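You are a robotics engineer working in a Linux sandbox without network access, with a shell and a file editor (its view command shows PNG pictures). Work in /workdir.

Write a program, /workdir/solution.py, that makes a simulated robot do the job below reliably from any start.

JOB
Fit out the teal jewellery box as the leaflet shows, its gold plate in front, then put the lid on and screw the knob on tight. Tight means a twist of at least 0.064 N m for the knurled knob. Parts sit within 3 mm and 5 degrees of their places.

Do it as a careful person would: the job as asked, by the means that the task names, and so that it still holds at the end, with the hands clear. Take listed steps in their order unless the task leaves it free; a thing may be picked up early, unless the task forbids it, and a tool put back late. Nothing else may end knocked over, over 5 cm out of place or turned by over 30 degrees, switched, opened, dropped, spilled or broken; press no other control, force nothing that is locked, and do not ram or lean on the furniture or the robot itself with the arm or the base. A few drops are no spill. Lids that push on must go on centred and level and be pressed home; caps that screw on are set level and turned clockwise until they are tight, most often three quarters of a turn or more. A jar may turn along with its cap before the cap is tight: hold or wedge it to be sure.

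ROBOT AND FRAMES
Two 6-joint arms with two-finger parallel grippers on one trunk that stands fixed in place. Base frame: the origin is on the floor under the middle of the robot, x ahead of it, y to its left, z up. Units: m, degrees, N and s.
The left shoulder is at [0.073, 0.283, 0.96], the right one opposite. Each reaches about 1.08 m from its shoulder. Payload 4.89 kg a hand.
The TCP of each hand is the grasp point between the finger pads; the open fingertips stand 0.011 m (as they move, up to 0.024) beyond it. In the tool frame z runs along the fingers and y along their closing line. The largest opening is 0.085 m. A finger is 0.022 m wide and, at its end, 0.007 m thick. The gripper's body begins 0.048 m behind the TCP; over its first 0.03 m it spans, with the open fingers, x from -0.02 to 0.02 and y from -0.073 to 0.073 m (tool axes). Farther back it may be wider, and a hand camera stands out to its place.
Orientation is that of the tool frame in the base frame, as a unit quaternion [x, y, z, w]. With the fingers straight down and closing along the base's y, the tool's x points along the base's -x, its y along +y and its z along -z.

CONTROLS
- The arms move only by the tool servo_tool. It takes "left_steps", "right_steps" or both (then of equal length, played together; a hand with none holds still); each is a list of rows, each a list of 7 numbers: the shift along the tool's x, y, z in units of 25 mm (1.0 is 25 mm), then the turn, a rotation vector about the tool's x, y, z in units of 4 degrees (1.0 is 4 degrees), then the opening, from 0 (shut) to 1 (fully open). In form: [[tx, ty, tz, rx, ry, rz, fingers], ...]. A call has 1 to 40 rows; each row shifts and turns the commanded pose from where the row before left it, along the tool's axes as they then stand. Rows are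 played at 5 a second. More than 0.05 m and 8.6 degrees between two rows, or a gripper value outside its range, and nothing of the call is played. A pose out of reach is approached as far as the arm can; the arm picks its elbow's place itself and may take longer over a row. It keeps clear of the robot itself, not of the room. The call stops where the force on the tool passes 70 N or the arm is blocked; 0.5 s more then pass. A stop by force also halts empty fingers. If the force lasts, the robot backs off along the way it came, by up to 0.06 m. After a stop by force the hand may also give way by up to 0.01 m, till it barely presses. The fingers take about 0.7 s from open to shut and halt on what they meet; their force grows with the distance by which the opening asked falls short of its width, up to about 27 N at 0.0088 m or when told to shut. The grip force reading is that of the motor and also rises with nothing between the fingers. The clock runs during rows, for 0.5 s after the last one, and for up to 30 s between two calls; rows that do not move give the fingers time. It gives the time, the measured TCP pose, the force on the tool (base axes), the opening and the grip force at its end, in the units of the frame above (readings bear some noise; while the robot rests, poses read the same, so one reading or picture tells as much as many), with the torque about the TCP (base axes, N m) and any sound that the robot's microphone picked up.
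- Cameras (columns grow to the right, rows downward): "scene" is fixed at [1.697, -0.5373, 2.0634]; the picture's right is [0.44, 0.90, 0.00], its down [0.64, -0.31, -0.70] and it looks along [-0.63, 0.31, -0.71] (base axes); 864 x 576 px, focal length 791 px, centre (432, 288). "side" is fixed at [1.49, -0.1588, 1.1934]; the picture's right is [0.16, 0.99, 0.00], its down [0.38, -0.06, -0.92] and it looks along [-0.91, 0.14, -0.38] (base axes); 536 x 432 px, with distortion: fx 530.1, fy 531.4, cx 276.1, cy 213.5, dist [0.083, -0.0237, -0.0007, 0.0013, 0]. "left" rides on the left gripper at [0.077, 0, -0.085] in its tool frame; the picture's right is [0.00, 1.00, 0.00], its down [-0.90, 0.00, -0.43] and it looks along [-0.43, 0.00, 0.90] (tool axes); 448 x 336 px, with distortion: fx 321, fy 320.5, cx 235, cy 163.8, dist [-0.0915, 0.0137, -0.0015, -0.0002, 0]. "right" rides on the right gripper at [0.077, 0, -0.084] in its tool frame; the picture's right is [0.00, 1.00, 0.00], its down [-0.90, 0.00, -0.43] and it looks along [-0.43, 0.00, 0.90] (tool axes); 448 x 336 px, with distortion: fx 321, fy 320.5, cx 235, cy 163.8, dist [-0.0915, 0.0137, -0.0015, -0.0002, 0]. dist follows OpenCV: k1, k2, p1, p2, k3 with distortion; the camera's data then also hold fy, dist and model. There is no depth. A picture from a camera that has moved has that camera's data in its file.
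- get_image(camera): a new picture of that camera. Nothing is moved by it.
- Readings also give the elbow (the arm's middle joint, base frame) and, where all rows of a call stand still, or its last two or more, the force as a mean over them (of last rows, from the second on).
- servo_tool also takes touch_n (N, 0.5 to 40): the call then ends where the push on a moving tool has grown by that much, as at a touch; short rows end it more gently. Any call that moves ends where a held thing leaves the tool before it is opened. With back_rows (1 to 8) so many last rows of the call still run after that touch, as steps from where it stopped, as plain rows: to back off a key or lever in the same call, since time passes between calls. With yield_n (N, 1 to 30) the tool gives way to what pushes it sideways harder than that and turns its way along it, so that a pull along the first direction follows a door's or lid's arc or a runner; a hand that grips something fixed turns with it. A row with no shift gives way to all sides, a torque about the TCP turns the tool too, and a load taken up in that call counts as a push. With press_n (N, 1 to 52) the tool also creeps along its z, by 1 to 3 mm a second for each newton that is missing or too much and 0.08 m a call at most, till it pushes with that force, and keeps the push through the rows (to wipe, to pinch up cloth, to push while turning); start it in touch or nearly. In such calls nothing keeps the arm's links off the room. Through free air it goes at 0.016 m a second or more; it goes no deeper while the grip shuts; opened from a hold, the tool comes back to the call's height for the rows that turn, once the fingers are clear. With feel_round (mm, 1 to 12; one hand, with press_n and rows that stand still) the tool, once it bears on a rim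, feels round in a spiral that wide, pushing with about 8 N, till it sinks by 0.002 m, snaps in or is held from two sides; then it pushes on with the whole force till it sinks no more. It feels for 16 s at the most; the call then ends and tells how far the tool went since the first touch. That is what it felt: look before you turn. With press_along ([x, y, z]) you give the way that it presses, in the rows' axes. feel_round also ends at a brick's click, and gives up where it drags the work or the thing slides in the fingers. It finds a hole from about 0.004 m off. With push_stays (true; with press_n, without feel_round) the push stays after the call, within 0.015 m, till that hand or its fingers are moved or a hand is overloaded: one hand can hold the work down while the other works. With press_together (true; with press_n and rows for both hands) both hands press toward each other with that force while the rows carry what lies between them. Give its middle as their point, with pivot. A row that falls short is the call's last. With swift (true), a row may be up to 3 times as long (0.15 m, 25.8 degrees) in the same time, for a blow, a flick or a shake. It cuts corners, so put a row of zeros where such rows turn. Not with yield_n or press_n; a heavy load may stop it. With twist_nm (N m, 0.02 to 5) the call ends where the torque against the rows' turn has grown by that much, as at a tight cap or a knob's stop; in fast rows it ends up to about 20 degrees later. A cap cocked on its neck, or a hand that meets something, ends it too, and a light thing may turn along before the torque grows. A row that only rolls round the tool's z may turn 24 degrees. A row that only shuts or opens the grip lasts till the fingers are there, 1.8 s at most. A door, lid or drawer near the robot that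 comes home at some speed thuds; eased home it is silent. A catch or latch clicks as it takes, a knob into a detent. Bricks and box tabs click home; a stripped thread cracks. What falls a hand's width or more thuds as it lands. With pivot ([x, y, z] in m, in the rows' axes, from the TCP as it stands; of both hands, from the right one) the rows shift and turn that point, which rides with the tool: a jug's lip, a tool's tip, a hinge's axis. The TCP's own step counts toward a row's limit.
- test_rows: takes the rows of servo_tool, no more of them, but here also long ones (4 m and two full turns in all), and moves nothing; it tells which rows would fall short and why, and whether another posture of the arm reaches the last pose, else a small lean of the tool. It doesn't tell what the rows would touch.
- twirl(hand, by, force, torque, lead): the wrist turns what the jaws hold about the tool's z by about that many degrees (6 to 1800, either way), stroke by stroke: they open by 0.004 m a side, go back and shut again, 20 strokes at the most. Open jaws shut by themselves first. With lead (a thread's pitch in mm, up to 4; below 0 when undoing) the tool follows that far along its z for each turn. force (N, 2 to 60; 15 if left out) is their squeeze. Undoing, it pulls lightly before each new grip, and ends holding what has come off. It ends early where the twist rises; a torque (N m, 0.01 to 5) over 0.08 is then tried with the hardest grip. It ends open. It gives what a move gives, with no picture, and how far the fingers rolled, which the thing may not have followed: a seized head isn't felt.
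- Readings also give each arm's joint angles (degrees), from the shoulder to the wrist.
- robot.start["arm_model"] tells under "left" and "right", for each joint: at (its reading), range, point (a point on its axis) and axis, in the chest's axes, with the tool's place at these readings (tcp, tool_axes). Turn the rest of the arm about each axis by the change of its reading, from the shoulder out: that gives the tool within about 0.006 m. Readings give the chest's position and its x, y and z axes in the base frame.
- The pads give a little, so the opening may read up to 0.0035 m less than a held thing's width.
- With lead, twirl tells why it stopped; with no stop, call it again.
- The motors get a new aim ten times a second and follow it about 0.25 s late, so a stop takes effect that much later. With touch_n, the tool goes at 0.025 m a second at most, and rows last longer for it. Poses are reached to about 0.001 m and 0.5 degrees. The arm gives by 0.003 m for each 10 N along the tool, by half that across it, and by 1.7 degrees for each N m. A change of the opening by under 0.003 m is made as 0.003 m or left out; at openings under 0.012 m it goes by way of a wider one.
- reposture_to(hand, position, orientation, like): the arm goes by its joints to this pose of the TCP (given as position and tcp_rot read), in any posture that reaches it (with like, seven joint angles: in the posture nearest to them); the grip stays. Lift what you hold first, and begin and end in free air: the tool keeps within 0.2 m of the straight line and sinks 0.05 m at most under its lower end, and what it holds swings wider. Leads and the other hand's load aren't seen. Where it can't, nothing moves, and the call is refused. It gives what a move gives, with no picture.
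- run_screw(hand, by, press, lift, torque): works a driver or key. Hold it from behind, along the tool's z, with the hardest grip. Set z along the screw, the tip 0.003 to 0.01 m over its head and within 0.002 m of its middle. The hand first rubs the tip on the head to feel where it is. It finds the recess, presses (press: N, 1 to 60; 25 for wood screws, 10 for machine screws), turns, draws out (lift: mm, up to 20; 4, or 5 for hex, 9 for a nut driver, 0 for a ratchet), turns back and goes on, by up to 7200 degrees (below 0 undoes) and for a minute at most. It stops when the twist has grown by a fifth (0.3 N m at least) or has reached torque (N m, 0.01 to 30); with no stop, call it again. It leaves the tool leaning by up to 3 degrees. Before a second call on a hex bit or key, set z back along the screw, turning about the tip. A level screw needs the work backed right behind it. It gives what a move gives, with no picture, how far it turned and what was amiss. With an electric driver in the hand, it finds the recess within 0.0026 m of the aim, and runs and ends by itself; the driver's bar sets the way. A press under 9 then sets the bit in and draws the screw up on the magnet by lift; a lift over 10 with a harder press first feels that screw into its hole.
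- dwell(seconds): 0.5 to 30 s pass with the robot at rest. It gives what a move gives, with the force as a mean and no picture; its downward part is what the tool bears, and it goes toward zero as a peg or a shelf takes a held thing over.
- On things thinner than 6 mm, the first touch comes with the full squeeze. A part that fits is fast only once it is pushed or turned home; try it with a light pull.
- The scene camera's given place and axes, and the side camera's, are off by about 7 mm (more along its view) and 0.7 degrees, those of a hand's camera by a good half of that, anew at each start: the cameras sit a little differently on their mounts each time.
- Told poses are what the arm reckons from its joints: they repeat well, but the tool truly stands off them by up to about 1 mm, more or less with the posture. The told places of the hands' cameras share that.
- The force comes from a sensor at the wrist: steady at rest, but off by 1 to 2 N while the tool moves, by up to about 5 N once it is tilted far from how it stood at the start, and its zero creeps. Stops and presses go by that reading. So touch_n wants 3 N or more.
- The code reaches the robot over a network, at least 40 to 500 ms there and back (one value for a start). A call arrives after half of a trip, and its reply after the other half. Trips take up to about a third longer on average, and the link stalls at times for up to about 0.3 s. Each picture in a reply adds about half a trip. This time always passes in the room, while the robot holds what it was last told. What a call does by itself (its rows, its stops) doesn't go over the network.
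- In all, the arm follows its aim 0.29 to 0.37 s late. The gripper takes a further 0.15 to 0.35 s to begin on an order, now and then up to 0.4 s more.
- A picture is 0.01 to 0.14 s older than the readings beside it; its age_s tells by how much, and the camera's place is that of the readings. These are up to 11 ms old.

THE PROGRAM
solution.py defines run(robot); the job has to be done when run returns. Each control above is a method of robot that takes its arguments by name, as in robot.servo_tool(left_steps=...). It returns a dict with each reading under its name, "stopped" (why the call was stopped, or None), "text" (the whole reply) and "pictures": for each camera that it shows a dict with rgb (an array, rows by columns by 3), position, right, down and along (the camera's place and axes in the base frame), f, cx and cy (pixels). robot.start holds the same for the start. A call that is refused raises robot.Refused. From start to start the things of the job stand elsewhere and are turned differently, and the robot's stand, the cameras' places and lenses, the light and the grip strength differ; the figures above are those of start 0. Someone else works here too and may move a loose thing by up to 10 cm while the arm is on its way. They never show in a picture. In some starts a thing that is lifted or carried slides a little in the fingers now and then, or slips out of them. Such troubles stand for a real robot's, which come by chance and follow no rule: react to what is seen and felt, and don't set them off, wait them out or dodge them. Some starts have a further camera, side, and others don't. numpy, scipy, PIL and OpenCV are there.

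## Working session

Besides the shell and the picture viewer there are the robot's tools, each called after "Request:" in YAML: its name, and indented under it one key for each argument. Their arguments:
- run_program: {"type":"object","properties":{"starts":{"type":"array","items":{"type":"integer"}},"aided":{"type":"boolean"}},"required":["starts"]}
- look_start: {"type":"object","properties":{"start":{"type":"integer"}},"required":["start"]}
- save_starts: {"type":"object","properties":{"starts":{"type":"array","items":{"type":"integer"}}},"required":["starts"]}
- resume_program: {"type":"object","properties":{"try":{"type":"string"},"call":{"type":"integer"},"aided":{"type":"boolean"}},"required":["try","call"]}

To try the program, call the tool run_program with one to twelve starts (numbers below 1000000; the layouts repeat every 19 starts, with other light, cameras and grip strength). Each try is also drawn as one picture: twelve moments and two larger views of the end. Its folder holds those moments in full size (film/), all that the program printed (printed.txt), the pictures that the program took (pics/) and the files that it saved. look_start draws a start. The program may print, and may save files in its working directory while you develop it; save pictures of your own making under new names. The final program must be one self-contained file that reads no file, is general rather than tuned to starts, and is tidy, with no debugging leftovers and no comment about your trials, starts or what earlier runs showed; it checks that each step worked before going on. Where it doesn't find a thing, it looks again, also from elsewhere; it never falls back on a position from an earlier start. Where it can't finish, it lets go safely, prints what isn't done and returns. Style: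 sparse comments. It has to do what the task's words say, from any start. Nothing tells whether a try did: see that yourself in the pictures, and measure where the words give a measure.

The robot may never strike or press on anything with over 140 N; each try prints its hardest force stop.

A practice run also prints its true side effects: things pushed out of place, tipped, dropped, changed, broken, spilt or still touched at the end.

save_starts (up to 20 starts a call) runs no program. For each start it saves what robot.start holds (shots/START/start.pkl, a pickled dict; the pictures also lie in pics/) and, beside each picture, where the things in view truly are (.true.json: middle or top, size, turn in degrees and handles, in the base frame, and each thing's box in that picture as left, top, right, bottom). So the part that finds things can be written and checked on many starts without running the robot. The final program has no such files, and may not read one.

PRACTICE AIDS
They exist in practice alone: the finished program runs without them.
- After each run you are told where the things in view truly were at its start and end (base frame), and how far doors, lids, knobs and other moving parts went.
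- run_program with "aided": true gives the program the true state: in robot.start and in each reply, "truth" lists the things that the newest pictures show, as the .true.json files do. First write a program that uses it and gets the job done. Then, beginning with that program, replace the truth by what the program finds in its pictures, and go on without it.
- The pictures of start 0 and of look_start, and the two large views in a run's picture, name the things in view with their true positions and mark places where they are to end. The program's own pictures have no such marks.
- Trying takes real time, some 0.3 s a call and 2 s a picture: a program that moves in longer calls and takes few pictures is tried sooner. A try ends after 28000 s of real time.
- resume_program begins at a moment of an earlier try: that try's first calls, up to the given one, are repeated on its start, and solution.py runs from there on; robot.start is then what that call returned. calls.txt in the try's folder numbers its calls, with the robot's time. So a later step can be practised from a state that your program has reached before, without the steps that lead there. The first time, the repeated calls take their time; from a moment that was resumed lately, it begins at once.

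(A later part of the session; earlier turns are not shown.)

Request:
run_program:
  starts: [107,108,110,111,112,113,4021,15873,260418,377777,590001,812345]
  aided: false

```text
start 107: the program ran to its end; ended at 807 s after 375 calls; force stops 0; side effects: none; picture: runs/034_start107/film.png
truly, at the start (base frame, m): teal jewellery box middle [0.616, 0.037, 0.756], turned -158.0 degrees; long divider middle [0.371, 0.102, 0.761], turned -18.0 degrees; short divider middle [0.348, 0.032, 0.761], turned -18.0 degrees; short divider middle [0.359, 0.067, 0.761], turned -18.0 degrees; ring pad middle [0.384, -0.183, 0.758], turned -139.0 degrees; ring pad middle [0.963, -0.106, 0.758], turned 83.0 degrees; watch pillow middle [0.572, -0.165, 0.758], turned -89.0 degrees; earring pad middle [0.342, -0.066, 0.758], turned 8.0 degrees; teal box lid middle [0.848, 0.04, 0.763], turned 4.0 degrees; knurled knob middle [0.659, -0.2, 0.749], turned -112.0 degrees; leaflet middle [0.632, 0.271, 0.873], turned 3.0 degrees; divider rack middle [0.359, 0.067, 0.749], turned -18.0 degrees
truly, at the end (base frame, m): teal jewellery box middle [0.618, 0.037, 0.756], turned -158.0 degrees; long divider middle [0.618, 0.038, 0.758], turned -159.0 degrees; short divider middle [0.644, 0.048, 0.758], turned -68.0 degrees; short divider middle [0.593, 0.028, 0.758], turned -69.0 degrees; ring pad middle [0.68, 0.032, 0.763], turned -158.0 degrees; ring pad middle [0.659, 0.083, 0.763], turned -158.0 degrees; watch pillow middle [0.608, 0.063, 0.763], turned -157.0 degrees; earring pad middle [0.576, -0.009, 0.763], turned 22.0 degrees; teal box lid middle [0.617, 0.037, 0.781], turned 21.0 degrees; knurled knob middle [0.617, 0.037, 0.809], turned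 -134.0 degrees
truly, parts that move: red gift tray left inner wall turns from 90 (shut) to 0 (open) degrees: 0 at the start, 0 to 0 on the way, 0 at the end; red gift tray left wall top turns from 90 (shut) to 0 (open) degrees: 0 at the start, 0 to 0 on the way, 0 at the end; red gift tray left front ear turns from 90 (shut) to 0 (open) degrees: 0 at the start, 0 to 0 on the way, 0 at the end; red gift tray left outer wall turns from 90 (shut) to 0 (open) degrees: 0 at the start, 0 to 0 on the way, 0 at the end; red gift tray left back ear turns from 90 (shut) to 0 (open) degrees: 0 at the start, 0 to 0 on the way, 0 at the end

start 108: the program ran to its end; ended at 669 s after 309 calls; force stops 0; side effects: none; picture: runs/034_start108/film.png
truly, at the start (base frame, m): teal jewellery box middle [0.679, 0.133, 0.756], turned 1.0 degrees; long divider middle [0.457, 0.221, 0.761], turned -2.0 degrees; short divider middle [0.455, 0.147, 0.761], turned -2.0 degrees; short divider middle [0.456, 0.184, 0.761], turned -2.0 degrees; ring pad middle [0.378, -0.016, 0.758], turned 131.0 degrees; ring pad middle [0.859, 0.01, 0.758], turned 0.0 degrees; watch pillow middle [0.733, 0.257, 0.758], turned 13.0 degrees; earring pad middle [0.48, 0.077, 0.758], turned 22.0 degrees; teal box lid middle [0.944, 0.176, 0.763], turned -97.0 degrees; knurled knob middle [0.779, -0.004, 0.749], turned 173.0 degrees; leaflet middle [0.702, 0.44, 0.873], turned 5.0 degrees; divider rack middle [0.456, 0.184, 0.749], turned -2.0 degrees
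truly, at the end (base frame, m): teal jewellery box middle [0.679, 0.134, 0.756], turned 1.0 degrees; long divider middle [0.678, 0.134, 0.758], turned -179.0 degrees; short divider middle [0.65, 0.134, 0.758], turned -90.0 degrees; short divider middle [0.706, 0.135, 0.758], turned -89.0 degrees; ring pad middle [0.623, 0.161, 0.763], turned -179.0 degrees; ring pad middle [0.623, 0.106, 0.763], turned 1.0 degrees; watch pillow middle [0.678, 0.106, 0.763], turned 0.0 degrees; earring pad middle [0.734, 0.163, 0.763], turned 0.0 degrees; teal box lid middle [0.679, 0.134, 0.781], turned 0.0 degrees; knurled knob middle [0.679, 0.134, 0.809], turned 86.0 degrees
truly, parts that move: red gift tray left inner wall turns from 90 (shut) to 0 (open) degrees: 0 at the start, 0 to 0 on the way, 0 at the end; red gift tray left wall top turns from 90 (shut) to 0 (open) degrees: 0 at the start, 0 to 0 on the way, 0 at the end; red gift tray left back ear turns from 90 (shut) to 0 (open) degrees: 0 at the start, 0 to 0 on the way, 0 at the end; red gift tray left outer wall turns from 90 (shut) to 0 (open) degrees: 0 at the start, 0 to 0 on the way, 0 at the end

start 110: the program ran to its end; ended at 646 s after 314 calls; force stops 0; side effects: none; picture: runs/034_start110/film.png
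truly, at the start (base frame, m): teal jewellery box middle [0.645, 0.124, 0.756], turned 0.0 degrees; long divider middle [0.426, 0.139, 0.761], turned -21.0 degrees; short divider middle [0.398, 0.07, 0.761], turned -21.0 degrees; short divider middle [0.412, 0.105, 0.761], turned -21.0 degrees; ring pad middle [0.532, 0.252, 0.758], turned 65.0 degrees; ring pad middle [0.932, 0.105, 0.758], turned -89.0 degrees; watch pillow middle [0.829, 0.03, 0.758], turned -84.0 degrees; earring pad middle [0.392, -0.055, 0.758], turned 10.0 degrees; teal box lid middle [0.868, 0.249, 0.763], turned 1.0 degrees; knurled knob middle [0.65, -0.03, 0.749], turned -24.0 degrees; leaflet middle [0.727, 0.437, 0.873], turned -1.0 degrees; divider rack middle [0.412, 0.105, 0.749], turned -21.0 degrees
truly, at the end (base frame, m): teal jewellery box middle [0.645, 0.124, 0.756], turned 0.0 degrees; long divider middle [0.644, 0.124, 0.758], turned -180.0 degrees; short divider middle [0.617, 0.124, 0.758], turned -90.0 degrees; short divider middle [0.672, 0.124, 0.758], turned -89.0 degrees; ring pad middle [0.589, 0.151, 0.763], turned 1.0 degrees; ring pad middle [0.589, 0.096, 0.763], turned 0.0 degrees; watch pillow middle [0.645, 0.095, 0.763], turned -179.0 degrees; earring pad middle [0.7, 0.151, 0.763], turned 0.0 degrees; teal box lid middle [0.645, 0.124, 0.781], turned 0.0 degrees; knurled knob middle [0.645, 0.124, 0.809], turned -102.0 degrees
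truly, parts that move: red gift tray left inner wall turns from 90 (shut) to 0 (open) degrees: 0 at the start, 0 to 0 on the way, 0 at the end; red gift tray left wall top turns from 90 (shut) to 0 (open) degrees: 0 at the start, 0 to 0 on the way, 0 at the end; red gift tray left outer wall turns from 90 (shut) to 0 (open) degrees: 0 at the start, 0 to 0 on the way, 0 at the end; red gift tray left front ear turns from 90 (shut) to 0 (open) degrees: 0 at the start, 0 to 0 on the way, 0 at the end

start 111: the program ran to its end; ended at 650 s after 313 calls; force stops 0; side effects: none; picture: runs/034_start111/film.png
truly, at the start (base frame, m): teal jewellery box middle [0.668, 0.126, 0.756], turned 163.0 degrees; long divider middle [0.452, 0.165, 0.761], turned -6.0 degrees; short divider middle [0.444, 0.091, 0.761], turned -6.0 degrees; short divider middle [0.448, 0.128, 0.761], turned -6.0 degrees; ring pad middle [0.356, -0.018, 0.758], turned 122.0 degrees; ring pad middle [0.636, -0.108, 0.758], turned 17.0 degrees; watch pillow middle [0.563, -0.027, 0.758], turned 60.0 degrees; earring pad middle [0.44, -0.053, 0.758], turned 116.0 degrees; teal box lid middle [0.947, 0.081, 0.763], turned 24.0 degrees; knurled knob middle [0.795, -0.07, 0.749], turned 84.0 degrees; leaflet middle [0.656, 0.369, 0.873], turned -2.0 degrees; divider rack middle [0.448, 0.128, 0.749], turned -6.0 degrees
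truly, at the end (base frame, m): teal jewellery box middle [0.668, 0.125, 0.756], turned 163.0 degrees; long divider middle [0.669, 0.125, 0.758], turned -17.0 degrees; short divider middle [0.696, 0.118, 0.758], turned -107.0 degrees; short divider middle [0.642, 0.134, 0.758], turned -106.0 degrees; ring pad middle [0.714, 0.083, 0.763], turned 163.0 degrees; ring pad middle [0.73, 0.136, 0.763], turned -17.0 degrees; watch pillow middle [0.678, 0.152, 0.763], turned 163.0 degrees; earring pad middle [0.607, 0.114, 0.763], turned 74.0 degrees; teal box lid middle [0.668, 0.125, 0.781], turned 163.0 degrees; knurled knob middle [0.668, 0.125, 0.809], turned 61.0 degrees
truly, parts that move: red gift tray left inner wall turns from 90 (shut) to 0 (open) degrees: 0 at the start, 0 to 0 on the way, 0 at the end; red gift tray left wall top turns from 90 (shut) to 0 (open) degrees: 0 at the start, 0 to 0 on the way, 0 at the end; red gift tray left outer wall turns from 90 (shut) to 0 (open) degrees: 0 at the start, 0 to 0 on the way, 0 at the end; red gift tray left back ear turns from 90 (shut) to 0 (open) degrees: 0 at the start, 0 to 0 on the way, 0 at the end

start 112: the program ran to its end; ended at 822 s after 331 calls; force stops 0; side effects: none; picture: runs/034_start112/film.png
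truly, at the start (base frame, m): teal jewellery box middle [0.67, -0.045, 0.756], turned 1.0 degrees; long divider middle [0.4, 0.049, 0.761], turned 18.0 degrees; short divider middle [0.423, -0.022, 0.761], turned 18.0 degrees; short divider middle [0.412, 0.014, 0.761], turned 18.0 degrees; ring pad middle [0.535, -0.194, 0.758], turned -173.0 degrees; ring pad middle [0.929, -0.214, 0.758], turned -55.0 degrees; watch pillow middle [0.697, -0.258, 0.758], turned -66.0 degrees; earring pad middle [0.428, -0.229, 0.758], turned 62.0 degrees; teal box lid middle [0.903, 0.004, 0.763], turned -40.0 degrees; knurled knob middle [0.766, -0.215, 0.749], turned -78.0 degrees; leaflet middle [0.668, 0.238, 0.873], turned 3.0 degrees; divider rack middle [0.412, 0.014, 0.749], turned 18.0 degrees
truly, at the end (base frame, m): teal jewellery box middle [0.674, 0.019, 0.756], turned 1.0 degrees; long divider middle [0.673, 0.019, 0.758], turned 1.0 degrees; short divider middle [0.645, 0.018, 0.758], turned 91.0 degrees; short divider middle [0.701, 0.02, 0.758], turned 92.0 degrees; ring pad middle [0.619, -0.011, 0.763], turned -179.0 degrees; ring pad middle [0.617, 0.046, 0.763], turned 1.0 degrees; watch pillow middle [0.675, -0.008, 0.763], turned -178.0 degrees; earring pad middle [0.729, 0.049, 0.763], turned 92.0 degrees; teal box lid middle [0.673, 0.019, 0.781], turned -178.0 degrees; knurled knob middle [0.673, 0.019, 0.809], turned -151.0 degrees
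truly, parts that move: red gift tray left inner wall turns from 90 (shut) to 0 (open) degrees: 0 at the start, 0 to 0 on the way, 0 at the end; red gift tray left wall top turns from 90 (shut) to 0 (open) degrees: 0 at the start, 0 to 0 on the way, 0 at the end; red gift tray left front ear turns from 90 (shut) to 0 (open) degrees: 0 at the start, 0 to 0 on the way, 0 at the end

start 113: the program ran to its end; ended at 725 s after 328 calls; force stops 0; side effects: none; picture: runs/034_start113/film.png
truly, at the start (base frame, m): teal jewellery box middle [0.624, 0.045, 0.756], turned 14.0 degrees; long divider middle [0.37, 0.171, 0.761], turned 9.0 degrees; short divider middle [0.381, 0.098, 0.761], turned 9.0 degrees; short divider middle [0.376, 0.134, 0.761], turned 9.0 degrees; ring pad middle [0.26, -0.018, 0.758], turned -107.0 degrees; ring pad middle [0.626, -0.149, 0.758], turned 47.0 degrees; watch pillow middle [0.922, -0.061, 0.758], turned 40.0 degrees; earring pad middle [0.35, -0.006, 0.758], turned 70.0 degrees; teal box lid middle [0.886, 0.097, 0.763], turned 23.0 degrees; knurled knob middle [0.768, -0.081, 0.749], turned 159.0 degrees; leaflet middle [0.656, 0.317, 0.873], turned 0.0 degrees; divider rack middle [0.376, 0.134, 0.749], turned 9.0 degrees
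truly, at the end (base frame, m): teal jewellery box middle [0.627, 0.044, 0.756], turned 14.0 degrees; long divider middle [0.627, 0.044, 0.758], turned 14.0 degrees; short divider middle [0.601, 0.037, 0.758], turned 103.0 degrees; short divider middle [0.654, 0.051, 0.758], turned 106.0 degrees; ring pad middle [0.568, 0.058, 0.763], turned -167.0 degrees; ring pad middle [0.581, 0.004, 0.763], turned 13.0 degrees; watch pillow middle [0.634, 0.016, 0.763], turned 14.0 degrees; earring pad middle [0.674, 0.085, 0.763], turned 105.0 degrees; teal box lid middle [0.626, 0.044, 0.781], turned 14.0 degrees; knurled knob middle [0.626, 0.044, 0.809], turned 78.0 degrees
truly, parts that move: red gift tray left inner wall turns from 90 (shut) to 0 (open) degrees: 0 at the start, 0 to 0 on the way, 0 at the end; red gift tray left wall top turns from 90 (shut) to 0 (open) degrees: 0 at the start, 0 to 0 on the way, 0 at the end; red gift tray left front ear turns from 90 (shut) to 0 (open) degrees: 0 at the start, 0 to 0 on the way, 0 at the end; red gift tray left outer wall turns from 90 (shut) to 0 (open) degrees: 0 at the start, 0 to 0 on the way, 0 at the end; red gift tray left back ear turns from 90 (shut) to 0 (open) degrees: 0 at the start, 0 to 0 on the way, 0 at the end

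start 4021: the program ran to its end; ended at 798 s after 325 calls; force stops 0; side effects: none; picture: runs/034_start4021/film.png
truly, at the start (base frame, m): teal jewellery box middle [0.616, 0.037, 0.756], turned -158.0 degrees; long divider middle [0.371, 0.102, 0.761], turned -18.0 degrees; short divider middle [0.348, 0.032, 0.761], turned -18.0 degrees; short divider middle [0.359, 0.067, 0.761], turned -18.0 degrees; ring pad middle [0.384, -0.183, 0.758], turned -139.0 degrees; ring pad middle [0.963, -0.106, 0.758], turned 83.0 degrees; watch pillow middle [0.572, -0.165, 0.758], turned -89.0 degrees; earring pad middle [0.342, -0.066, 0.758], turned 8.0 degrees; teal box lid middle [0.848, 0.04, 0.763], turned 4.0 degrees; knurled knob middle [0.659, -0.2, 0.749], turned -112.0 degrees; leaflet middle [0.632, 0.271, 0.873], turned 3.0 degrees; divider rack middle [0.359, 0.067, 0.749], turned -18.0 degrees
truly, at the end (base frame, m): teal jewellery box middle [0.616, 0.037, 0.756], turned -158.0 degrees; long divider middle [0.616, 0.037, 0.758], turned -158.0 degrees; short divider middle [0.641, 0.047, 0.758], turned -68.0 degrees; short divider middle [0.59, 0.027, 0.758], turned -68.0 degrees; ring pad middle [0.679, 0.031, 0.763], turned -159.0 degrees; ring pad middle [0.657, 0.084, 0.763], turned -158.0 degrees; watch pillow middle [0.606, 0.062, 0.763], turned -158.0 degrees; earring pad middle [0.574, -0.01, 0.763], turned 21.0 degrees; teal box lid middle [0.616, 0.036, 0.781], turned 22.0 degrees; knurled knob middle [0.616, 0.036, 0.809], turned -136.0 degrees
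truly, parts that move: red gift tray left inner wall turns from 90 (shut) to 0 (open) degrees: 0 at the start, 0 to 0 on the way, 0 at the end; red gift tray left wall top turns from 90 (shut) to 0 (open) degrees: 0 at the start, 0 to 0 on the way, 0 at the end; red gift tray left outer wall turns from 90 (shut) to 0 (open) degrees: 0 at the start, 0 to 0 on the way, 0 at the end; red gift tray left back ear turns from 90 (shut) to 0 (open) degrees: 0 at the start, 0 to 0 on the way, 0 at the end

start 15873: the program ran to its end; ended at 734 s after 339 calls; force stops 0; side effects: none; picture: runs/034_start15873/film.png
truly, at the start (base frame, m): teal jewellery box middle [0.668, 0.023, 0.756], turned 3.0 degrees; long divider middle [0.47, -0.037, 0.761], turned -18.0 degrees; short divider middle [0.448, -0.108, 0.761], turned -18.0 degrees; short divider middle [0.459, -0.073, 0.761], turned -18.0 degrees; ring pad middle [0.354, 0.049, 0.758], turned 116.0 degrees; ring pad middle [0.689, -0.115, 0.758], turned 60.0 degrees; watch pillow middle [0.905, -0.126, 0.758], turned -126.0 degrees; earring pad middle [0.515, -0.201, 0.758], turned 162.0 degrees; teal box lid middle [0.915, 0.061, 0.763], turned -180.0 degrees; knurled knob middle [0.831, -0.05, 0.749], turned -39.0 degrees; leaflet middle [0.623, 0.243, 0.873], turned 1.0 degrees; divider rack middle [0.459, -0.073, 0.749], turned -18.0 degrees
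truly, at the end (base frame, m): teal jewellery box middle [0.67, 0.025, 0.756], turned 3.0 degrees; long divider middle [0.67, 0.025, 0.758], turned -177.0 degrees; short divider middle [0.642, 0.024, 0.758], turned -88.0 degrees; short divider middle [0.698, 0.027, 0.758], turned 93.0 degrees; ring pad middle [0.614, 0.05, 0.763], turned -178.0 degrees; ring pad middle [0.616, -0.005, 0.763], turned 3.0 degrees; watch pillow middle [0.672, -0.001, 0.763], turned -178.0 degrees; earring pad middle [0.725, 0.056, 0.763], turned -177.0 degrees; teal box lid middle [0.671, 0.025, 0.781], turned -177.0 degrees; knurled knob middle [0.671, 0.025, 0.809], turned -59.0 degrees
truly, parts that move: red gift tray left inner wall turns from 90 (shut) to 0 (open) degrees: 0 at the start, 0 to 0 on the way, 0 at the end

start 260418: the program ran to its end; ended at 642 s after 309 calls; force stops 0; side effects: none; picture: runs/034_start260418/film.png
truly, at the start (base frame, m): teal jewellery box middle [0.648, 0.017, 0.756], turned -91.0 degrees; long divider middle [0.41, 0.083, 0.761], turned 23.0 degrees; short divider middle [0.439, 0.015, 0.761], turned 23.0 degrees; short divider middle [0.424, 0.049, 0.761], turned 23.0 degrees; ring pad middle [0.515, -0.207, 0.758], turned 23.0 degrees; ring pad middle [0.82, -0.205, 0.758], turned 145.0 degrees; watch pillow middle [0.907, -0.112, 0.758], turned -27.0 degrees; earring pad middle [0.708, -0.193, 0.758], turned -106.0 degrees; teal box lid middle [0.825, 0.034, 0.763], turned -87.0 degrees; knurled knob middle [0.798, -0.102, 0.749], turned 100.0 degrees; leaflet middle [0.67, 0.307, 0.873], turned 0.0 degrees; divider rack middle [0.424, 0.049, 0.749], turned 23.0 degrees
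truly, at the end (base frame, m): teal jewellery box middle [0.649, 0.017, 0.756], turned -92.0 degrees; long divider middle [0.649, 0.017, 0.758], turned 88.0 degrees; short divider middle [0.65, 0.045, 0.758], turned -2.0 degrees; short divider middle [0.649, -0.01, 0.758], turned -1.0 degrees; ring pad middle [0.679, 0.072, 0.763], turned 88.0 degrees; ring pad middle [0.623, 0.074, 0.763], turned -91.0 degrees; watch pillow middle [0.622, 0.019, 0.763], turned -92.0 degrees; earring pad middle [0.675, -0.039, 0.763], turned -92.0 degrees; teal box lid middle [0.648, 0.017, 0.781], turned -92.0 degrees; knurled knob middle [0.648, 0.017, 0.809], turned 89.0 degrees

start 377777: the program ran to its end; ended at 650 s after 309 calls; force stops 0; side effects: none; picture: runs/034_start377777/film.png
truly, at the start (base frame, m): teal jewellery box middle [0.633, 0.068, 0.756], turned 1.0 degrees; long divider middle [0.421, 0.19, 0.761], turned 16.0 degrees; short divider middle [0.441, 0.119, 0.761], turned 16.0 degrees; short divider middle [0.431, 0.155, 0.761], turned 16.0 degrees; ring pad middle [0.369, -0.014, 0.758], turned 22.0 degrees; ring pad middle [0.923, -0.021, 0.758], turned -179.0 degrees; watch pillow middle [0.776, -0.076, 0.758], turned 130.0 degrees; earring pad middle [0.563, -0.103, 0.758], turned -163.0 degrees; teal box lid middle [0.926, 0.112, 0.763], turned 0.0 degrees; knurled knob middle [0.673, -0.081, 0.749], turned 37.0 degrees; leaflet middle [0.631, 0.36, 0.873], turned 4.0 degrees; divider rack middle [0.431, 0.155, 0.749], turned 16.0 degrees
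truly, at the end (base frame, m): teal jewellery box middle [0.636, 0.066, 0.756], turned 1.0 degrees; long divider middle [0.635, 0.066, 0.758], turned 1.0 degrees; short divider middle [0.607, 0.066, 0.758], turned 90.0 degrees; short divider middle [0.663, 0.067, 0.758], turned 91.0 degrees; ring pad middle [0.579, 0.094, 0.763], turned 0.0 degrees; ring pad middle [0.579, 0.038, 0.763], turned -180.0 degrees; watch pillow middle [0.635, 0.037, 0.763], turned 0.0 degrees; earring pad middle [0.69, 0.095, 0.763], turned -180.0 degrees; teal box lid middle [0.636, 0.066, 0.781], turned 0.0 degrees; knurled knob middle [0.636, 0.066, 0.809], turned -48.0 degrees
truly, parts that move: red gift tray left inner wall turns from 90 (shut) to 0 (open) degrees: 0 at the start, 0 to 0 on the way, 0 at the end; red gift tray left back ear turns from 90 (shut) to 0 (open) degrees: 0 at the start, 0 to 0 on the way, 0 at the end

start 590001: the program ran to its end; ended at 659 s after 305 calls; force stops 0; side effects: none; picture: runs/034_start590001/film.png
truly, at the start (base frame, m): teal jewellery box middle [0.679, 0.133, 0.756], turned 1.0 degrees; long divider middle [0.457, 0.221, 0.761], turned -2.0 degrees; short divider middle [0.455, 0.147, 0.761], turned -2.0 degrees; short divider middle [0.456, 0.184, 0.761], turned -2.0 degrees; ring pad middle [0.378, -0.016, 0.758], turned 131.0 degrees; ring pad middle [0.859, 0.01, 0.758], turned 0.0 degrees; watch pillow middle [0.733, 0.258, 0.758], turned 13.0 degrees; earring pad middle [0.48, 0.077, 0.758], turned 22.0 degrees; teal box lid middle [0.944, 0.176, 0.763], turned -97.0 degrees; knurled knob middle [0.779, -0.004, 0.749], turned 173.0 degrees; leaflet middle [0.702, 0.441, 0.873], turned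 5.0 degrees; divider rack middle [0.456, 0.184, 0.749], turned -2.0 degrees
truly, at the end (base frame, m): teal jewellery box middle [0.679, 0.132, 0.756], turned 1.0 degrees; long divider middle [0.678, 0.132, 0.758], turned -179.0 degrees; short divider middle [0.651, 0.132, 0.758], turned -89.0 degrees; short divider middle [0.706, 0.132, 0.758], turned -89.0 degrees; ring pad middle [0.622, 0.159, 0.763], turned -180.0 degrees; ring pad middle [0.623, 0.103, 0.763], turned 1.0 degrees; watch pillow middle [0.678, 0.105, 0.763], turned 1.0 degrees; earring pad middle [0.733, 0.161, 0.763], turned 1.0 degrees; teal box lid middle [0.678, 0.132, 0.781], turned 1.0 degrees; knurled knob middle [0.678, 0.132, 0.809], turned 98.0 degrees
truly, parts that move: red gift tray left inner wall turns from 90 (shut) to 0 (open) degrees: 0 at the start, 0 to 0 on the way, 0 at the end; red gift tray left back ear turns from 90 (shut) to 0 (open) degrees: 0 at the start, 0 to 0 on the way, 0 at the end; red gift tray left outer wall turns from 90 (shut) to 0 (open) degrees: 0 at the start, 0 to 0 on the way, 0 at the end

start 812345: the program ran to its end; ended at 642 s after 308 calls; force stops 0; side effects: none; picture: runs/034_start812345/film.png
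truly, at the start (base frame, m): teal jewellery box middle [0.633, 0.068, 0.756], turned 1.0 degrees; long divider middle [0.421, 0.19, 0.761], turned 16.0 degrees; short divider middle [0.441, 0.119, 0.761], turned 16.0 degrees; short divider middle [0.431, 0.155, 0.761], turned 16.0 degrees; ring pad middle [0.369, -0.014, 0.758], turned 22.0 degrees; ring pad middle [0.923, -0.021, 0.758], turned -179.0 degrees; watch pillow middle [0.776, -0.076, 0.758], turned 130.0 degrees; earring pad middle [0.563, -0.103, 0.758], turned -163.0 degrees; teal box lid middle [0.926, 0.112, 0.763], turned 0.0 degrees; knurled knob middle [0.673, -0.081, 0.749], turned 37.0 degrees; leaflet middle [0.631, 0.36, 0.873], turned 4.0 degrees; divider rack middle [0.431, 0.155, 0.749], turned 16.0 degrees
truly, at the end (base frame, m): teal jewellery box middle [0.635, 0.068, 0.756], turned 0.0 degrees; long divider middle [0.634, 0.068, 0.758], turned 0.0 degrees; short divider middle [0.606, 0.068, 0.758], turned 90.0 degrees; short divider middle [0.662, 0.068, 0.758], turned 90.0 degrees; ring pad middle [0.579, 0.095, 0.763], turned 0.0 degrees; ring pad middle [0.579, 0.04, 0.763], turned -179.0 degrees; watch pillow middle [0.635, 0.041, 0.763], turned 0.0 degrees; earring pad middle [0.69, 0.096, 0.763], turned -180.0 degrees; teal box lid middle [0.635, 0.068, 0.781], turned 1.0 degrees; knurled knob middle [0.635, 0.068, 0.809], turned -28.0 degrees
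truly, parts that move: red gift tray left inner wall turns from 90 (shut) to 0 (open) degrees: 0 at the start, 0 to 0 on the way, 0 at the end; red gift tray left front ear turns from 90 (shut) to 0 (open) degrees: 0 at the start, 0 to 0 on the way, 0 at the end; red gift tray left back ear turns from 90 (shut) to 0 (open) degrees: 0 at the start, 0 to 0 on the way, 0 at the end; red gift tray left outer wall turns from 90 (shut) to 0 (open) degrees: 0 at the start, 0 to 0 on the way, 0 at the end
```

```bash
cd /workdir && cat > tmp/r034.txt <<'E'
107: teal jewellery box middle [0.618, 0.037, 0.756], turned -158.0 degrees; long divider middle [0.618, 0.038, 0.758], turned -159.0 degrees; short divider middle [0.644, 0.048, 0.758], turned -68.0 degrees; short divider middle [0.593, 0.028, 0.758], turned -69.0 degrees; ring pad middle [0.68, 0.032, 0.763], turned -158.0 degrees; ring pad middle [0.659, 0.083, 0.763], turned -158.0 degrees; watch pillow middle [0.608, 0.063, 0.763], turned -157.0 degrees; earring pad middle [0.576, -0.009, 0.763], turned 22.0 degrees; teal box lid middle [0.617, 0.037, 0.781], turned 21.0 degrees; knurled knob middle [0.617, 0.037, 0.809], turned -134.0 degrees
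108: teal jewellery box middle [0.679, 0.134, 0.756], turned 1.0 degrees; long divider middle [0.678, 0.134, 0.758], turned -179.0 degrees; short divider middle [0.65, 0.134, 0.758], turned -90.0 degrees; short divider middle [0.706, 0.135, 0.758], turned -89.0 degrees; ring pad middle [0.623, 0.161, 0.763], turned -179.0 degrees; ring pad middle [0.623, 0.106, 0.763], turned 1.0 degrees; watch pillow middle [0.678, 0.106, 0.763], turned 0.0 degrees; earring pad middle [0.734, 0.163, 0.763], turned 0.0 degrees; teal box lid middle [0.679, 0.134, 0.781], turned 0.0 degrees; knurled knob middle [0.679, 0.134, 0.809], turned 86.0 degrees
110: teal jewellery box middle [0.645, 0.124, 0.756], turned 0.0 degrees; long divider middle [0.644, 0.124, 0.758], turned -180.0 degrees; short divider middle [0.617, 0.124, 0.758], turned -90.0 degrees; short divider middle [0.672, 0.124, 0.758], turned -89.0 degrees; ring pad middle [0.589, 0.151, 0.763], turned 1.0 degrees; ring pad middle [0.589, 0.096, 0.763], turned 0.0 degrees; watch pillow middle [0.645, 0.095, 0.763], turned -179.0 degrees; earring pad middle [0.7, 0.151, 0.763], turned 0.0 degrees; teal box lid middle [0.645, 0.124, 0.781], turned 0.0 degrees; knurled knob middle [0.645, 0.124, 0.809], turned -102.0 degrees
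111: teal jewellery box middle [0.668, 0.125, 0.756], turned 163.0 degrees; long divider middle [0.669, 0.125, 0.758], turned -17.0 degrees; short divider middle [0.696, 0.118, 0.758], turned -107.0 degrees; short divider middle [0.642, 0.134, 0.758], turned -106.0 degrees; ring pad middle [0.714, 0.083, 0.763], turned 163.0 degrees; ring pad middle [0.73, 0.136, 0.763], turned -17.0 degrees; watch pillow middle [0.678, 0.152, 0.763], turned 163.0 degrees; earring pad middle [0.607, 0.114, 0.763], turned 74.0 degrees; teal box lid middle [0.668, 0.125, 0.781], turned 163.0 degrees; knurled knob middle [0.668, 0.125, 0.809], turned 61.0 degrees
112: teal jewellery box middle [0.674, 0.019, 0.756], turned 1.0 degrees; long divider middle [0.673, 0.019, 0.758], turned 1.0 degrees; short divider middle [0.645, 0.018, 0.758], turned 91.0 degrees; short divider middle [0.701, 0.02, 0.758], turned 92.0 degrees; ring pad middle [0.619, -0.011, 0.763], turned -179.0 degrees; ring pad middle [0.617, 0.046, 0.763], turned 1.0 degrees; watch pillow middle [0.675, -0.008, 0.763], turned -178.0 degrees; earring pad middle [0.729, 0.049, 0.763], turned 92.0 degrees; teal box lid middle [0.673, 0.019, 0.781], turned -178.0 degrees; knurled knob middle [0.673, 0.019, 0.809], turned -151.0 degrees
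113: teal jewellery box middle [0.627, 0.044, 0.756], turned 14.0 degrees; long divider middle [0.627, 0.044, 0.758], turned 14.0 degrees; short divider middle [0.601, 0.037, 0.758], turned 103.0 degrees; short divider middle [0.654, 0.051, 0.758], turned 106.0 degrees; ring pad middle [0.568, 0.058, 0.763], turned -167.0 degrees; ring pad middle [0.581, 0.004, 0.763], turned 13.0 degrees; watch pillow middle [0.634, 0.016, 0.763], turned 14.0 degrees; earring pad middle [0.674, 0.085, 0.763], turned 105.0 degrees; teal box lid middle [0.626, 0.044, 0.781], turned 14.0 degrees; knurled knob middle [0.626, 0.044, 0.809], turned 78.0 degrees
4021: teal jewellery box middle [0.616, 0.037, 0.756], turned -158.0 degrees; long divider middle [0.616, 0.037, 0.758], turned -158.0 degrees; short divider middle [0.641, 0.047, 0.758], turned -68.0 degrees; short divider middle [0.59, 0.027, 0.758], turned -68.0 degrees; ring pad middle [0.679, 0.031, 0.763], turned -159.0 degrees; ring pad middle [0.657, 0.084, 0.763], turned -158.0 degrees; watch pillow middle [0.606, 0.062, 0.763], turned -158.0 degrees; earring pad middle [0.574, -0.01, 0.763], turned 21.0 degrees; teal box lid middle [0.616, 0.036, 0.781], turned 22.0 degrees; knurled knob middle [0.616, 0.036, 0.809], turned -136.0 degrees
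15873: teal jewellery box middle [0.67, 0.025, 0.756], turned 3.0 degrees; long divider middle [0.67, 0.025, 0.758], turned -177.0 degrees; short divider middle [0.642, 0.024, 0.758], turned -88.0 degrees; short divider middle [0.698, 0.027, 0.758], turned 93.0 degrees; ring pad middle [0.614, 0.05, 0.763], turned -178.0 degrees; ring pad middle [0.616, -0.005, 0.763], turned 3.0 degrees; watch pillow middle [0.672, -0.001, 0.763], turned -178.0 degrees; earring pad middle [0.725, 0.056, 0.763], turned -177.0 degrees; teal box lid middle [0.671, 0.025, 0.781], turned -177.0 degrees; knurled knob middle [0.671, 0.025, 0.809], turned -59.0 degrees
260418: teal jewellery box middle [0.649, 0.017, 0.756], turned -92.0 degrees; long divider middle [0.649, 0.017, 0.758], turned 88.0 degrees; short divider middle [0.65, 0.045, 0.758], turned -2.0 degrees; short divider middle [0.649, -0.01, 0.758], turned -1.0 degrees; ring pad middle [0.679, 0.072, 0.763], turned 88.0 degrees; ring pad middle [0.623, 0.074, 0.763], turned -91.0 degrees; watch pillow middle [0.622, 0.019, 0.763], turned -92.0 degrees; earring pad middle [0.675, -0.039, 0.763], turned -92.0 degrees; teal box lid middle [0.648, 0.017, 0.781], turned -92.0 degrees; knurled knob middle [0.648, 0.017, 0.809], turned 89.0 degrees
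377777: teal jewellery box middle [0.636, 0.066, 0.756], turned 1.0 degrees; long divider middle [0.635, 0.066, 0.758], turned 1.0 degrees; short divider middle [0.607, 0.066, 0.758], turned 90.0 degrees; short divider middle [0.663, 0.067, 0.758], turned 91.0 degrees; ring pad middle [0.579, 0.094, 0.763], turned 0.0 degrees; ring pad middle [0.579, 0.038, 0.763], turned -180.0 degrees; watch pillow middle [0.635, 0.037, 0.763], turned 0.0 degrees; earring pad middle [0.69, 0.095, 0.763], turned -180.0 degrees; teal box lid middle [0.636, 0.066, 0.781], turned 0.0 degrees; knurled knob middle [0.636, 0.066, 0.809], turned -48.0 degrees
590001: teal jewellery box middle [0.679, 0.132, 0.756], turned 1.0 degrees; long divider middle [0.678, 0.132, 0.758], turned -179.0 degrees; short divider middle [0.651, 0.132, 0.758], turned -89.0 degrees; short divider middle [0.706, 0.132, 0.758], turned -89.0 degrees; ring pad middle [0.622, 0.159, 0.763], turned -180.0 degrees; ring pad middle [0.623, 0.103, 0.763], turned 1.0 degrees; watch pillow middle [0.678, 0.105, 0.763], turned 1.0 degrees; earring pad middle [0.733, 0.161, 0.763], turned 1.0 degrees; teal box lid middle [0.678, 0.132, 0.781], turned 1.0 degrees; knurled knob middle [0.678, 0.132, 0.809], turned 98.0 degrees
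812345: teal jewellery box middle [0.635, 0.068, 0.756], turned 0.0 degrees; long divider middle [0.634, 0.068, 0.758], turned 0.0 degrees; short divider middle [0.606, 0.068, 0.758], turned 90.0 degrees; short divider middle [0.662, 0.068, 0.758], turned 90.0 degrees; ring pad middle [0.579, 0.095, 0.763], turned 0.0 degrees; ring pad middle [0.579, 0.04, 0.763], turned -179.0 degrees; watch pillow middle [0.635, 0.041, 0.763], turned 0.0 degrees; earring pad middle [0.69, 0.096, 0.763], turned -180.0 degrees; teal box lid middle [0.635, 0.068, 0.781], turned 1.0 degrees; knurled knob middle [0.635, 0.068, 0.809], turned -28.0 degrees
E
python3 tmp/ck.py tmp/r034.txt; cat runs/034_start*/printed.txt | wc -c
for d in runs/034_start*; do echo -n "$d pics $(grep -c get_image $d/calls.txt) : "; awk '/get_image/{printf "%d ", $1}' $d/calls.txt; echo; done; ls runs/034_start112/pics | grep png | tr '\n' ' '
```

```text
107 OK  xy 1.6 z 0.5 yaw 1 n=9 
108 OK  xy 1.5 z 0.5 yaw 1 n=9 
110 OK  xy 1.2 z 0.5 yaw 1 n=9 
111 OK  xy 1.9 z 0.5 yaw 1 n=9 
112 OK  xy 1.4 z 0.5 yaw 1 n=9 
113 OK  xy 1.6 z 0.5 yaw 2 n=9 
4021 OK  xy 1.6 z 0.5 yaw 1 n=9 
15873 OK  xy 1.8 z 0.5 yaw 1 n=9 
260418 OK  xy 1.3 z 0.5 yaw 1 n=9 
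377777 OK  xy 2.1 z 0.5 yaw 1 n=9 
590001 OK  xy 1.7 z 0.5 yaw 1 n=9 
812345 OK  xy 1.3 z 0.5 yaw 1 n=9 
0
runs/034_start107 pics 63 : 4 6 8 10 12 14 16 18 20 22 24 30 32 38 43 57 59 66 68 70 72 74 76 78 80 82 88 93 107 109 117 119 121 123 125 127 129 131 134 136 138 140 142 148 153 167 169 175 186 188 194 205 207 213 224 226 232 243 245 251 262 264 270 
runs/034_start108 pics 41 : 4 6 8 10 12 14 16 18 20 22 24 30 32 38 43 57 59 65 70 84 86 92 97 111 113 119 130 132 138 149 151 157 168 170 176 187 189 195 206 208 214 
runs/034_start110 pics 42 : 4 6 8 10 12 14 16 18 20 22 24 30 32 38 43 52 66 68 74 79 93 95 101 106 120 122 128 139 141 147 158 160 166 177 179 185 196 198 204 215 217 223 
runs/034_start111 pics 41 : 4 6 8 10 12 14 16 18 20 22 24 30 32 38 43 57 59 65 70 84 86 92 97 111 113 119 130 132 138 149 151 157 168 170 176 187 189 195 206 208 214 
runs/034_start112 pics 50 : 4 6 8 10 12 14 16 18 20 22 24 30 33 35 37 39 41 43 45 47 53 55 61 66 80 82 88 93 107 109 115 120 134 136 142 153 155 161 172 174 180 191 193 199 210 212 218 229 231 237 
runs/034_start113 pics 48 : 4 6 8 10 12 14 16 18 20 22 24 30 32 38 43 57 59 65 70 84 86 92 97 111 113 119 130 132 138 149 151 157 168 170 173 175 177 179 181 183 185 191 202 204 210 221 223 229 
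runs/034_start15873 pics 54 : 4 6 8 10 12 14 16 18 20 22 24 30 32 38 43 57 59 65 70 84 86 94 96 98 100 102 104 106 108 111 113 115 117 119 125 130 144 146 152 163 165 171 182 184 190 201 203 209 220 222 228 239 241 247 
runs/034_start260418 pics 41 : 4 6 8 10 12 14 16 18 20 22 24 30 32 38 43 57 59 65 70 84 86 92 97 111 113 119 130 132 138 149 151 157 168 170 176 187 189 195 206 208 214 
runs/034_start377777 pics 41 : 4 6 8 10 12 14 16 18 20 22 24 30 32 38 43 57 59 65 70 84 86 92 97 111 113 119 130 132 138 149 151 157 168 170 176 187 189 195 206 208 214 
runs/034_start4021 pics 48 : 4 6 8 10 12 14 16 18 20 22 24 30 32 38 43 57 59 65 70 84 86 92 97 111 113 116 118 120 122 124 126 128 134 145 147 153 166 168 174 185 187 193 204 206 212 223 225 231 
runs/034_start590001 pics 41 : 4 6 8 10 12 14 16 18 20 22 24 30 32 38 43 57 59 65 70 84 86 92 97 111 113 119 130 132 138 149 151 157 168 170 176 187 189 195 206 208 214 
runs/034_start812345 pics 41 : 4 6 8 10 12 14 16 18 20 22 24 30 32 38 43 57 59 65 70 84 86 92 97 111 113 119 130 132 138 149 151 157 168 170 176 187 189 195 208 210 216 
000_left.png 000_right.png 000_scene.png 000_side.png 005_right.png 008_right.png 011_right.png 013_right.png 016_right.png 018_right.png 021_right.png 023_right.png 026_right.png 028_right.png 031_right.png 039_right.png 043_right.png 046_right.png 049_right.png 052_right.png 055_right.png 057_right.png 060_right.png 062_right.png 070_right.png 073_right.png 080_right.png 086_right.png 103_right.png 105_right.png 112_right.png 118_right.png 134_right.png 136_right.png 143_right.png 149_right.png 164_right.png 167_right.png 173_right.png 186_right.png 188_right.png 194_right.png 207_right.png 209_right.png 215_right.png 227_right.png 230_right.png 236_right.png 248_right.png 250_right.png 257_right.png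 269_right.png 271_right.png 278_right.png 
```

```bash
cd /workdir && cat > tmp/mont.py <<'E'
import sys,glob
from PIL import Image,ImageDraw
def row(run,calls):
    d='runs/'+run
    gi=[int(l.split()[0]) for l in open(d+'/calls.txt') if 'get_image' in l]
    ps=[p for p in sorted(glob.glob(d+'/pics/*_right.png')) if '/000_' not in p]
    out=[]
    for c in calls:
        im=Image.open(ps[gi.index(c)]).convert('RGB').resize((320,240)); ImageDraw.Draw(im).text((3,3),f'{run} call {c}',fill=(255,0,0)); out.append(im)
    return out
def mont(name,rows):
    W=Image.new('RGB',(320*4,240*len(rows)))
    for j,(r,c) in enumerate(rows):
        for i,im in enumerate(row(r,c)): W.paste(im,(320*i,240*j))
    W.save(name)
mont('tmp/rec_a.png',[('034_start112',[20,24,30,33]),('034_start107',[59,70,74,78]),('034_start107',[109,121,125,129]),('034_start15873',[86,98,102,106])])
mont('tmp/rec_b.png',[('034_start113',[170,177,179,181]),('034_start4021',[113,120,122,124]),('034_start110',[38,43,52,66])])
E
python3 tmp/mont.py
```

```text
(no output)
```

View /workdir/tmp/rec_a.png

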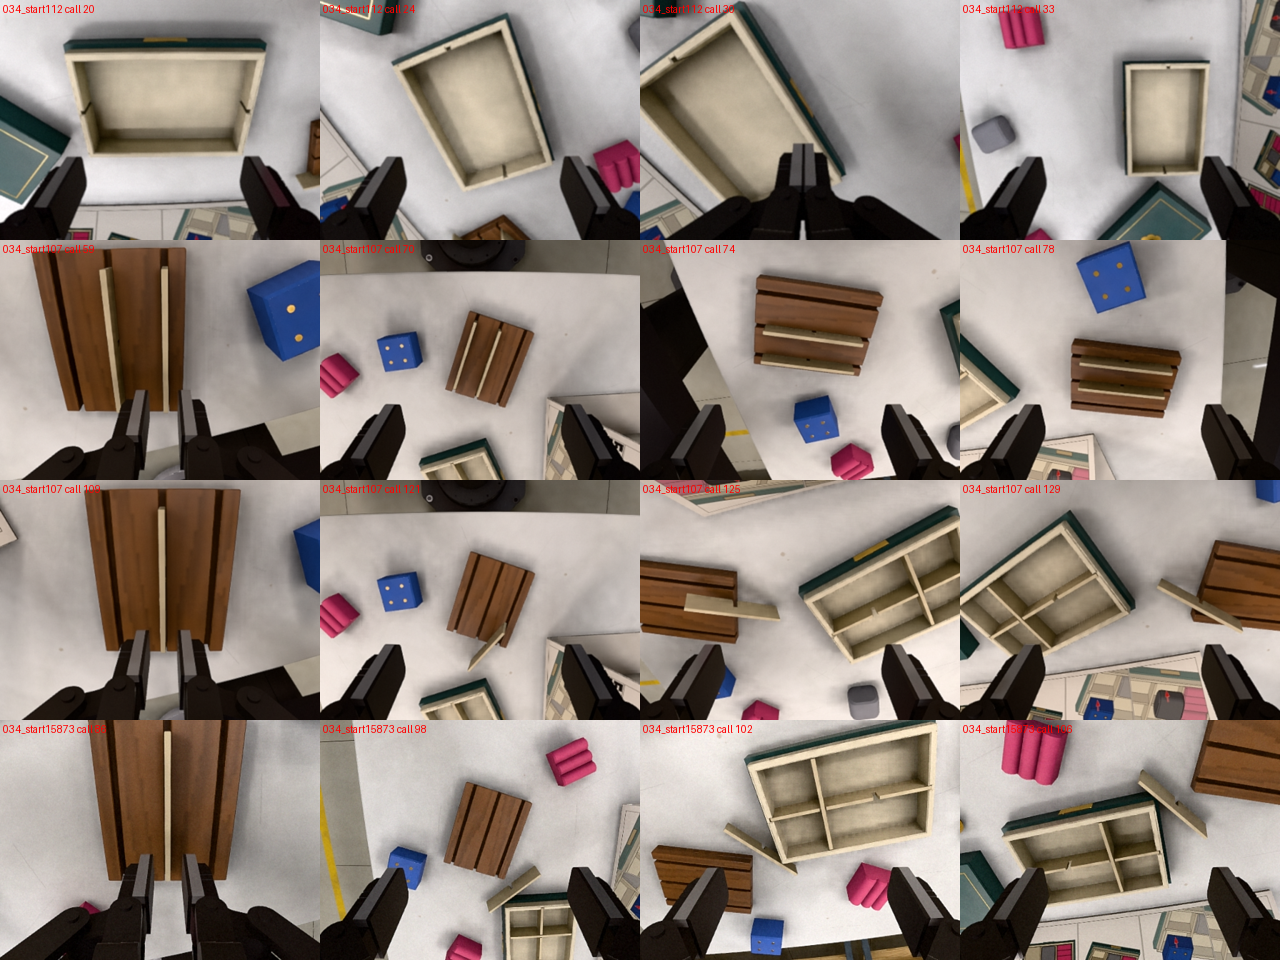

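View /workdir/tmp/rec_b.png

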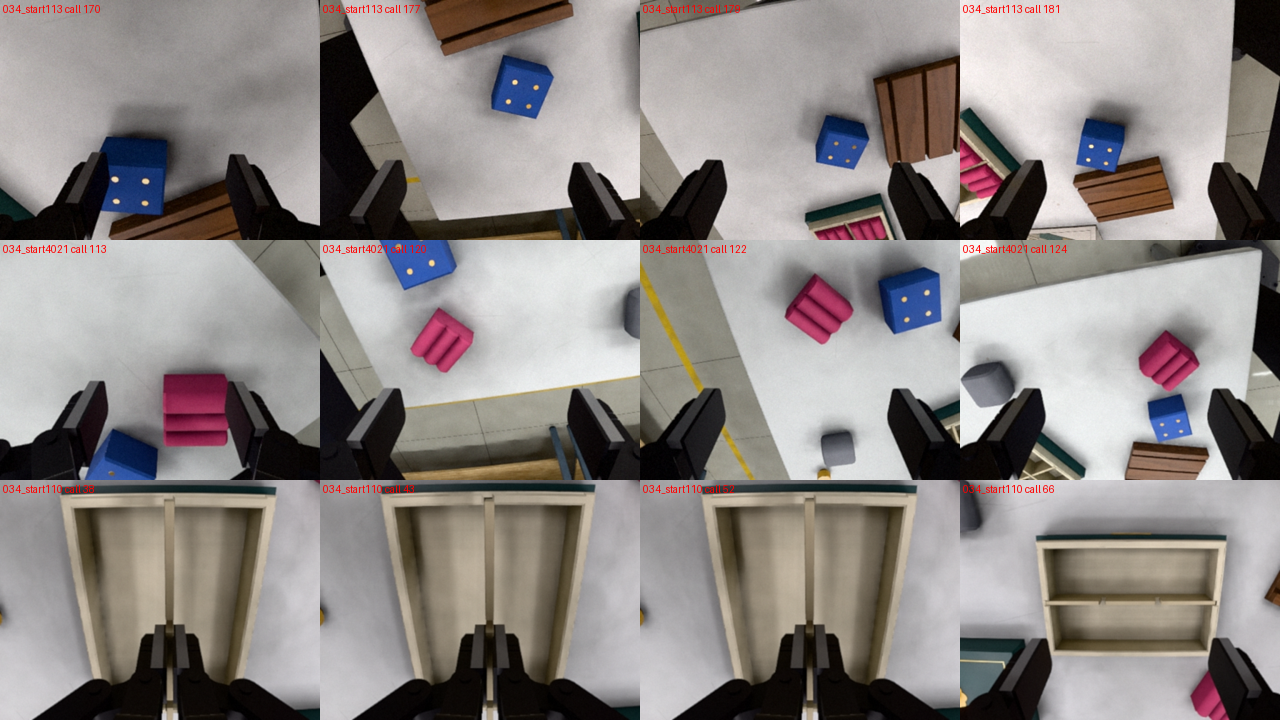

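```bash
cd /workdir && sed -i '/^mont(/d' tmp/mont.py && cat >> tmp/mont.py <<'E'
mont('tmp/rec_c.png',[('033_start96',[189,195,201,205]),('033_start97',[32,43,47,51]),('033_start97',[174,186,188,192]),('033_start99',[170,177,181,188])])
mont('tmp/rec_d.png',[('033_start101',[132,139,143,150]),('033_start102',[189,196,200,207]),('033_start103',[151,158,160,164]),('033_start106',[151,161,165,169])])
E
python3 tmp/mont.py; diff solution.py runs/034_start107/solution.py && diff solution.py runs/033_start95/solution.py && echo same
```

```text
same
```

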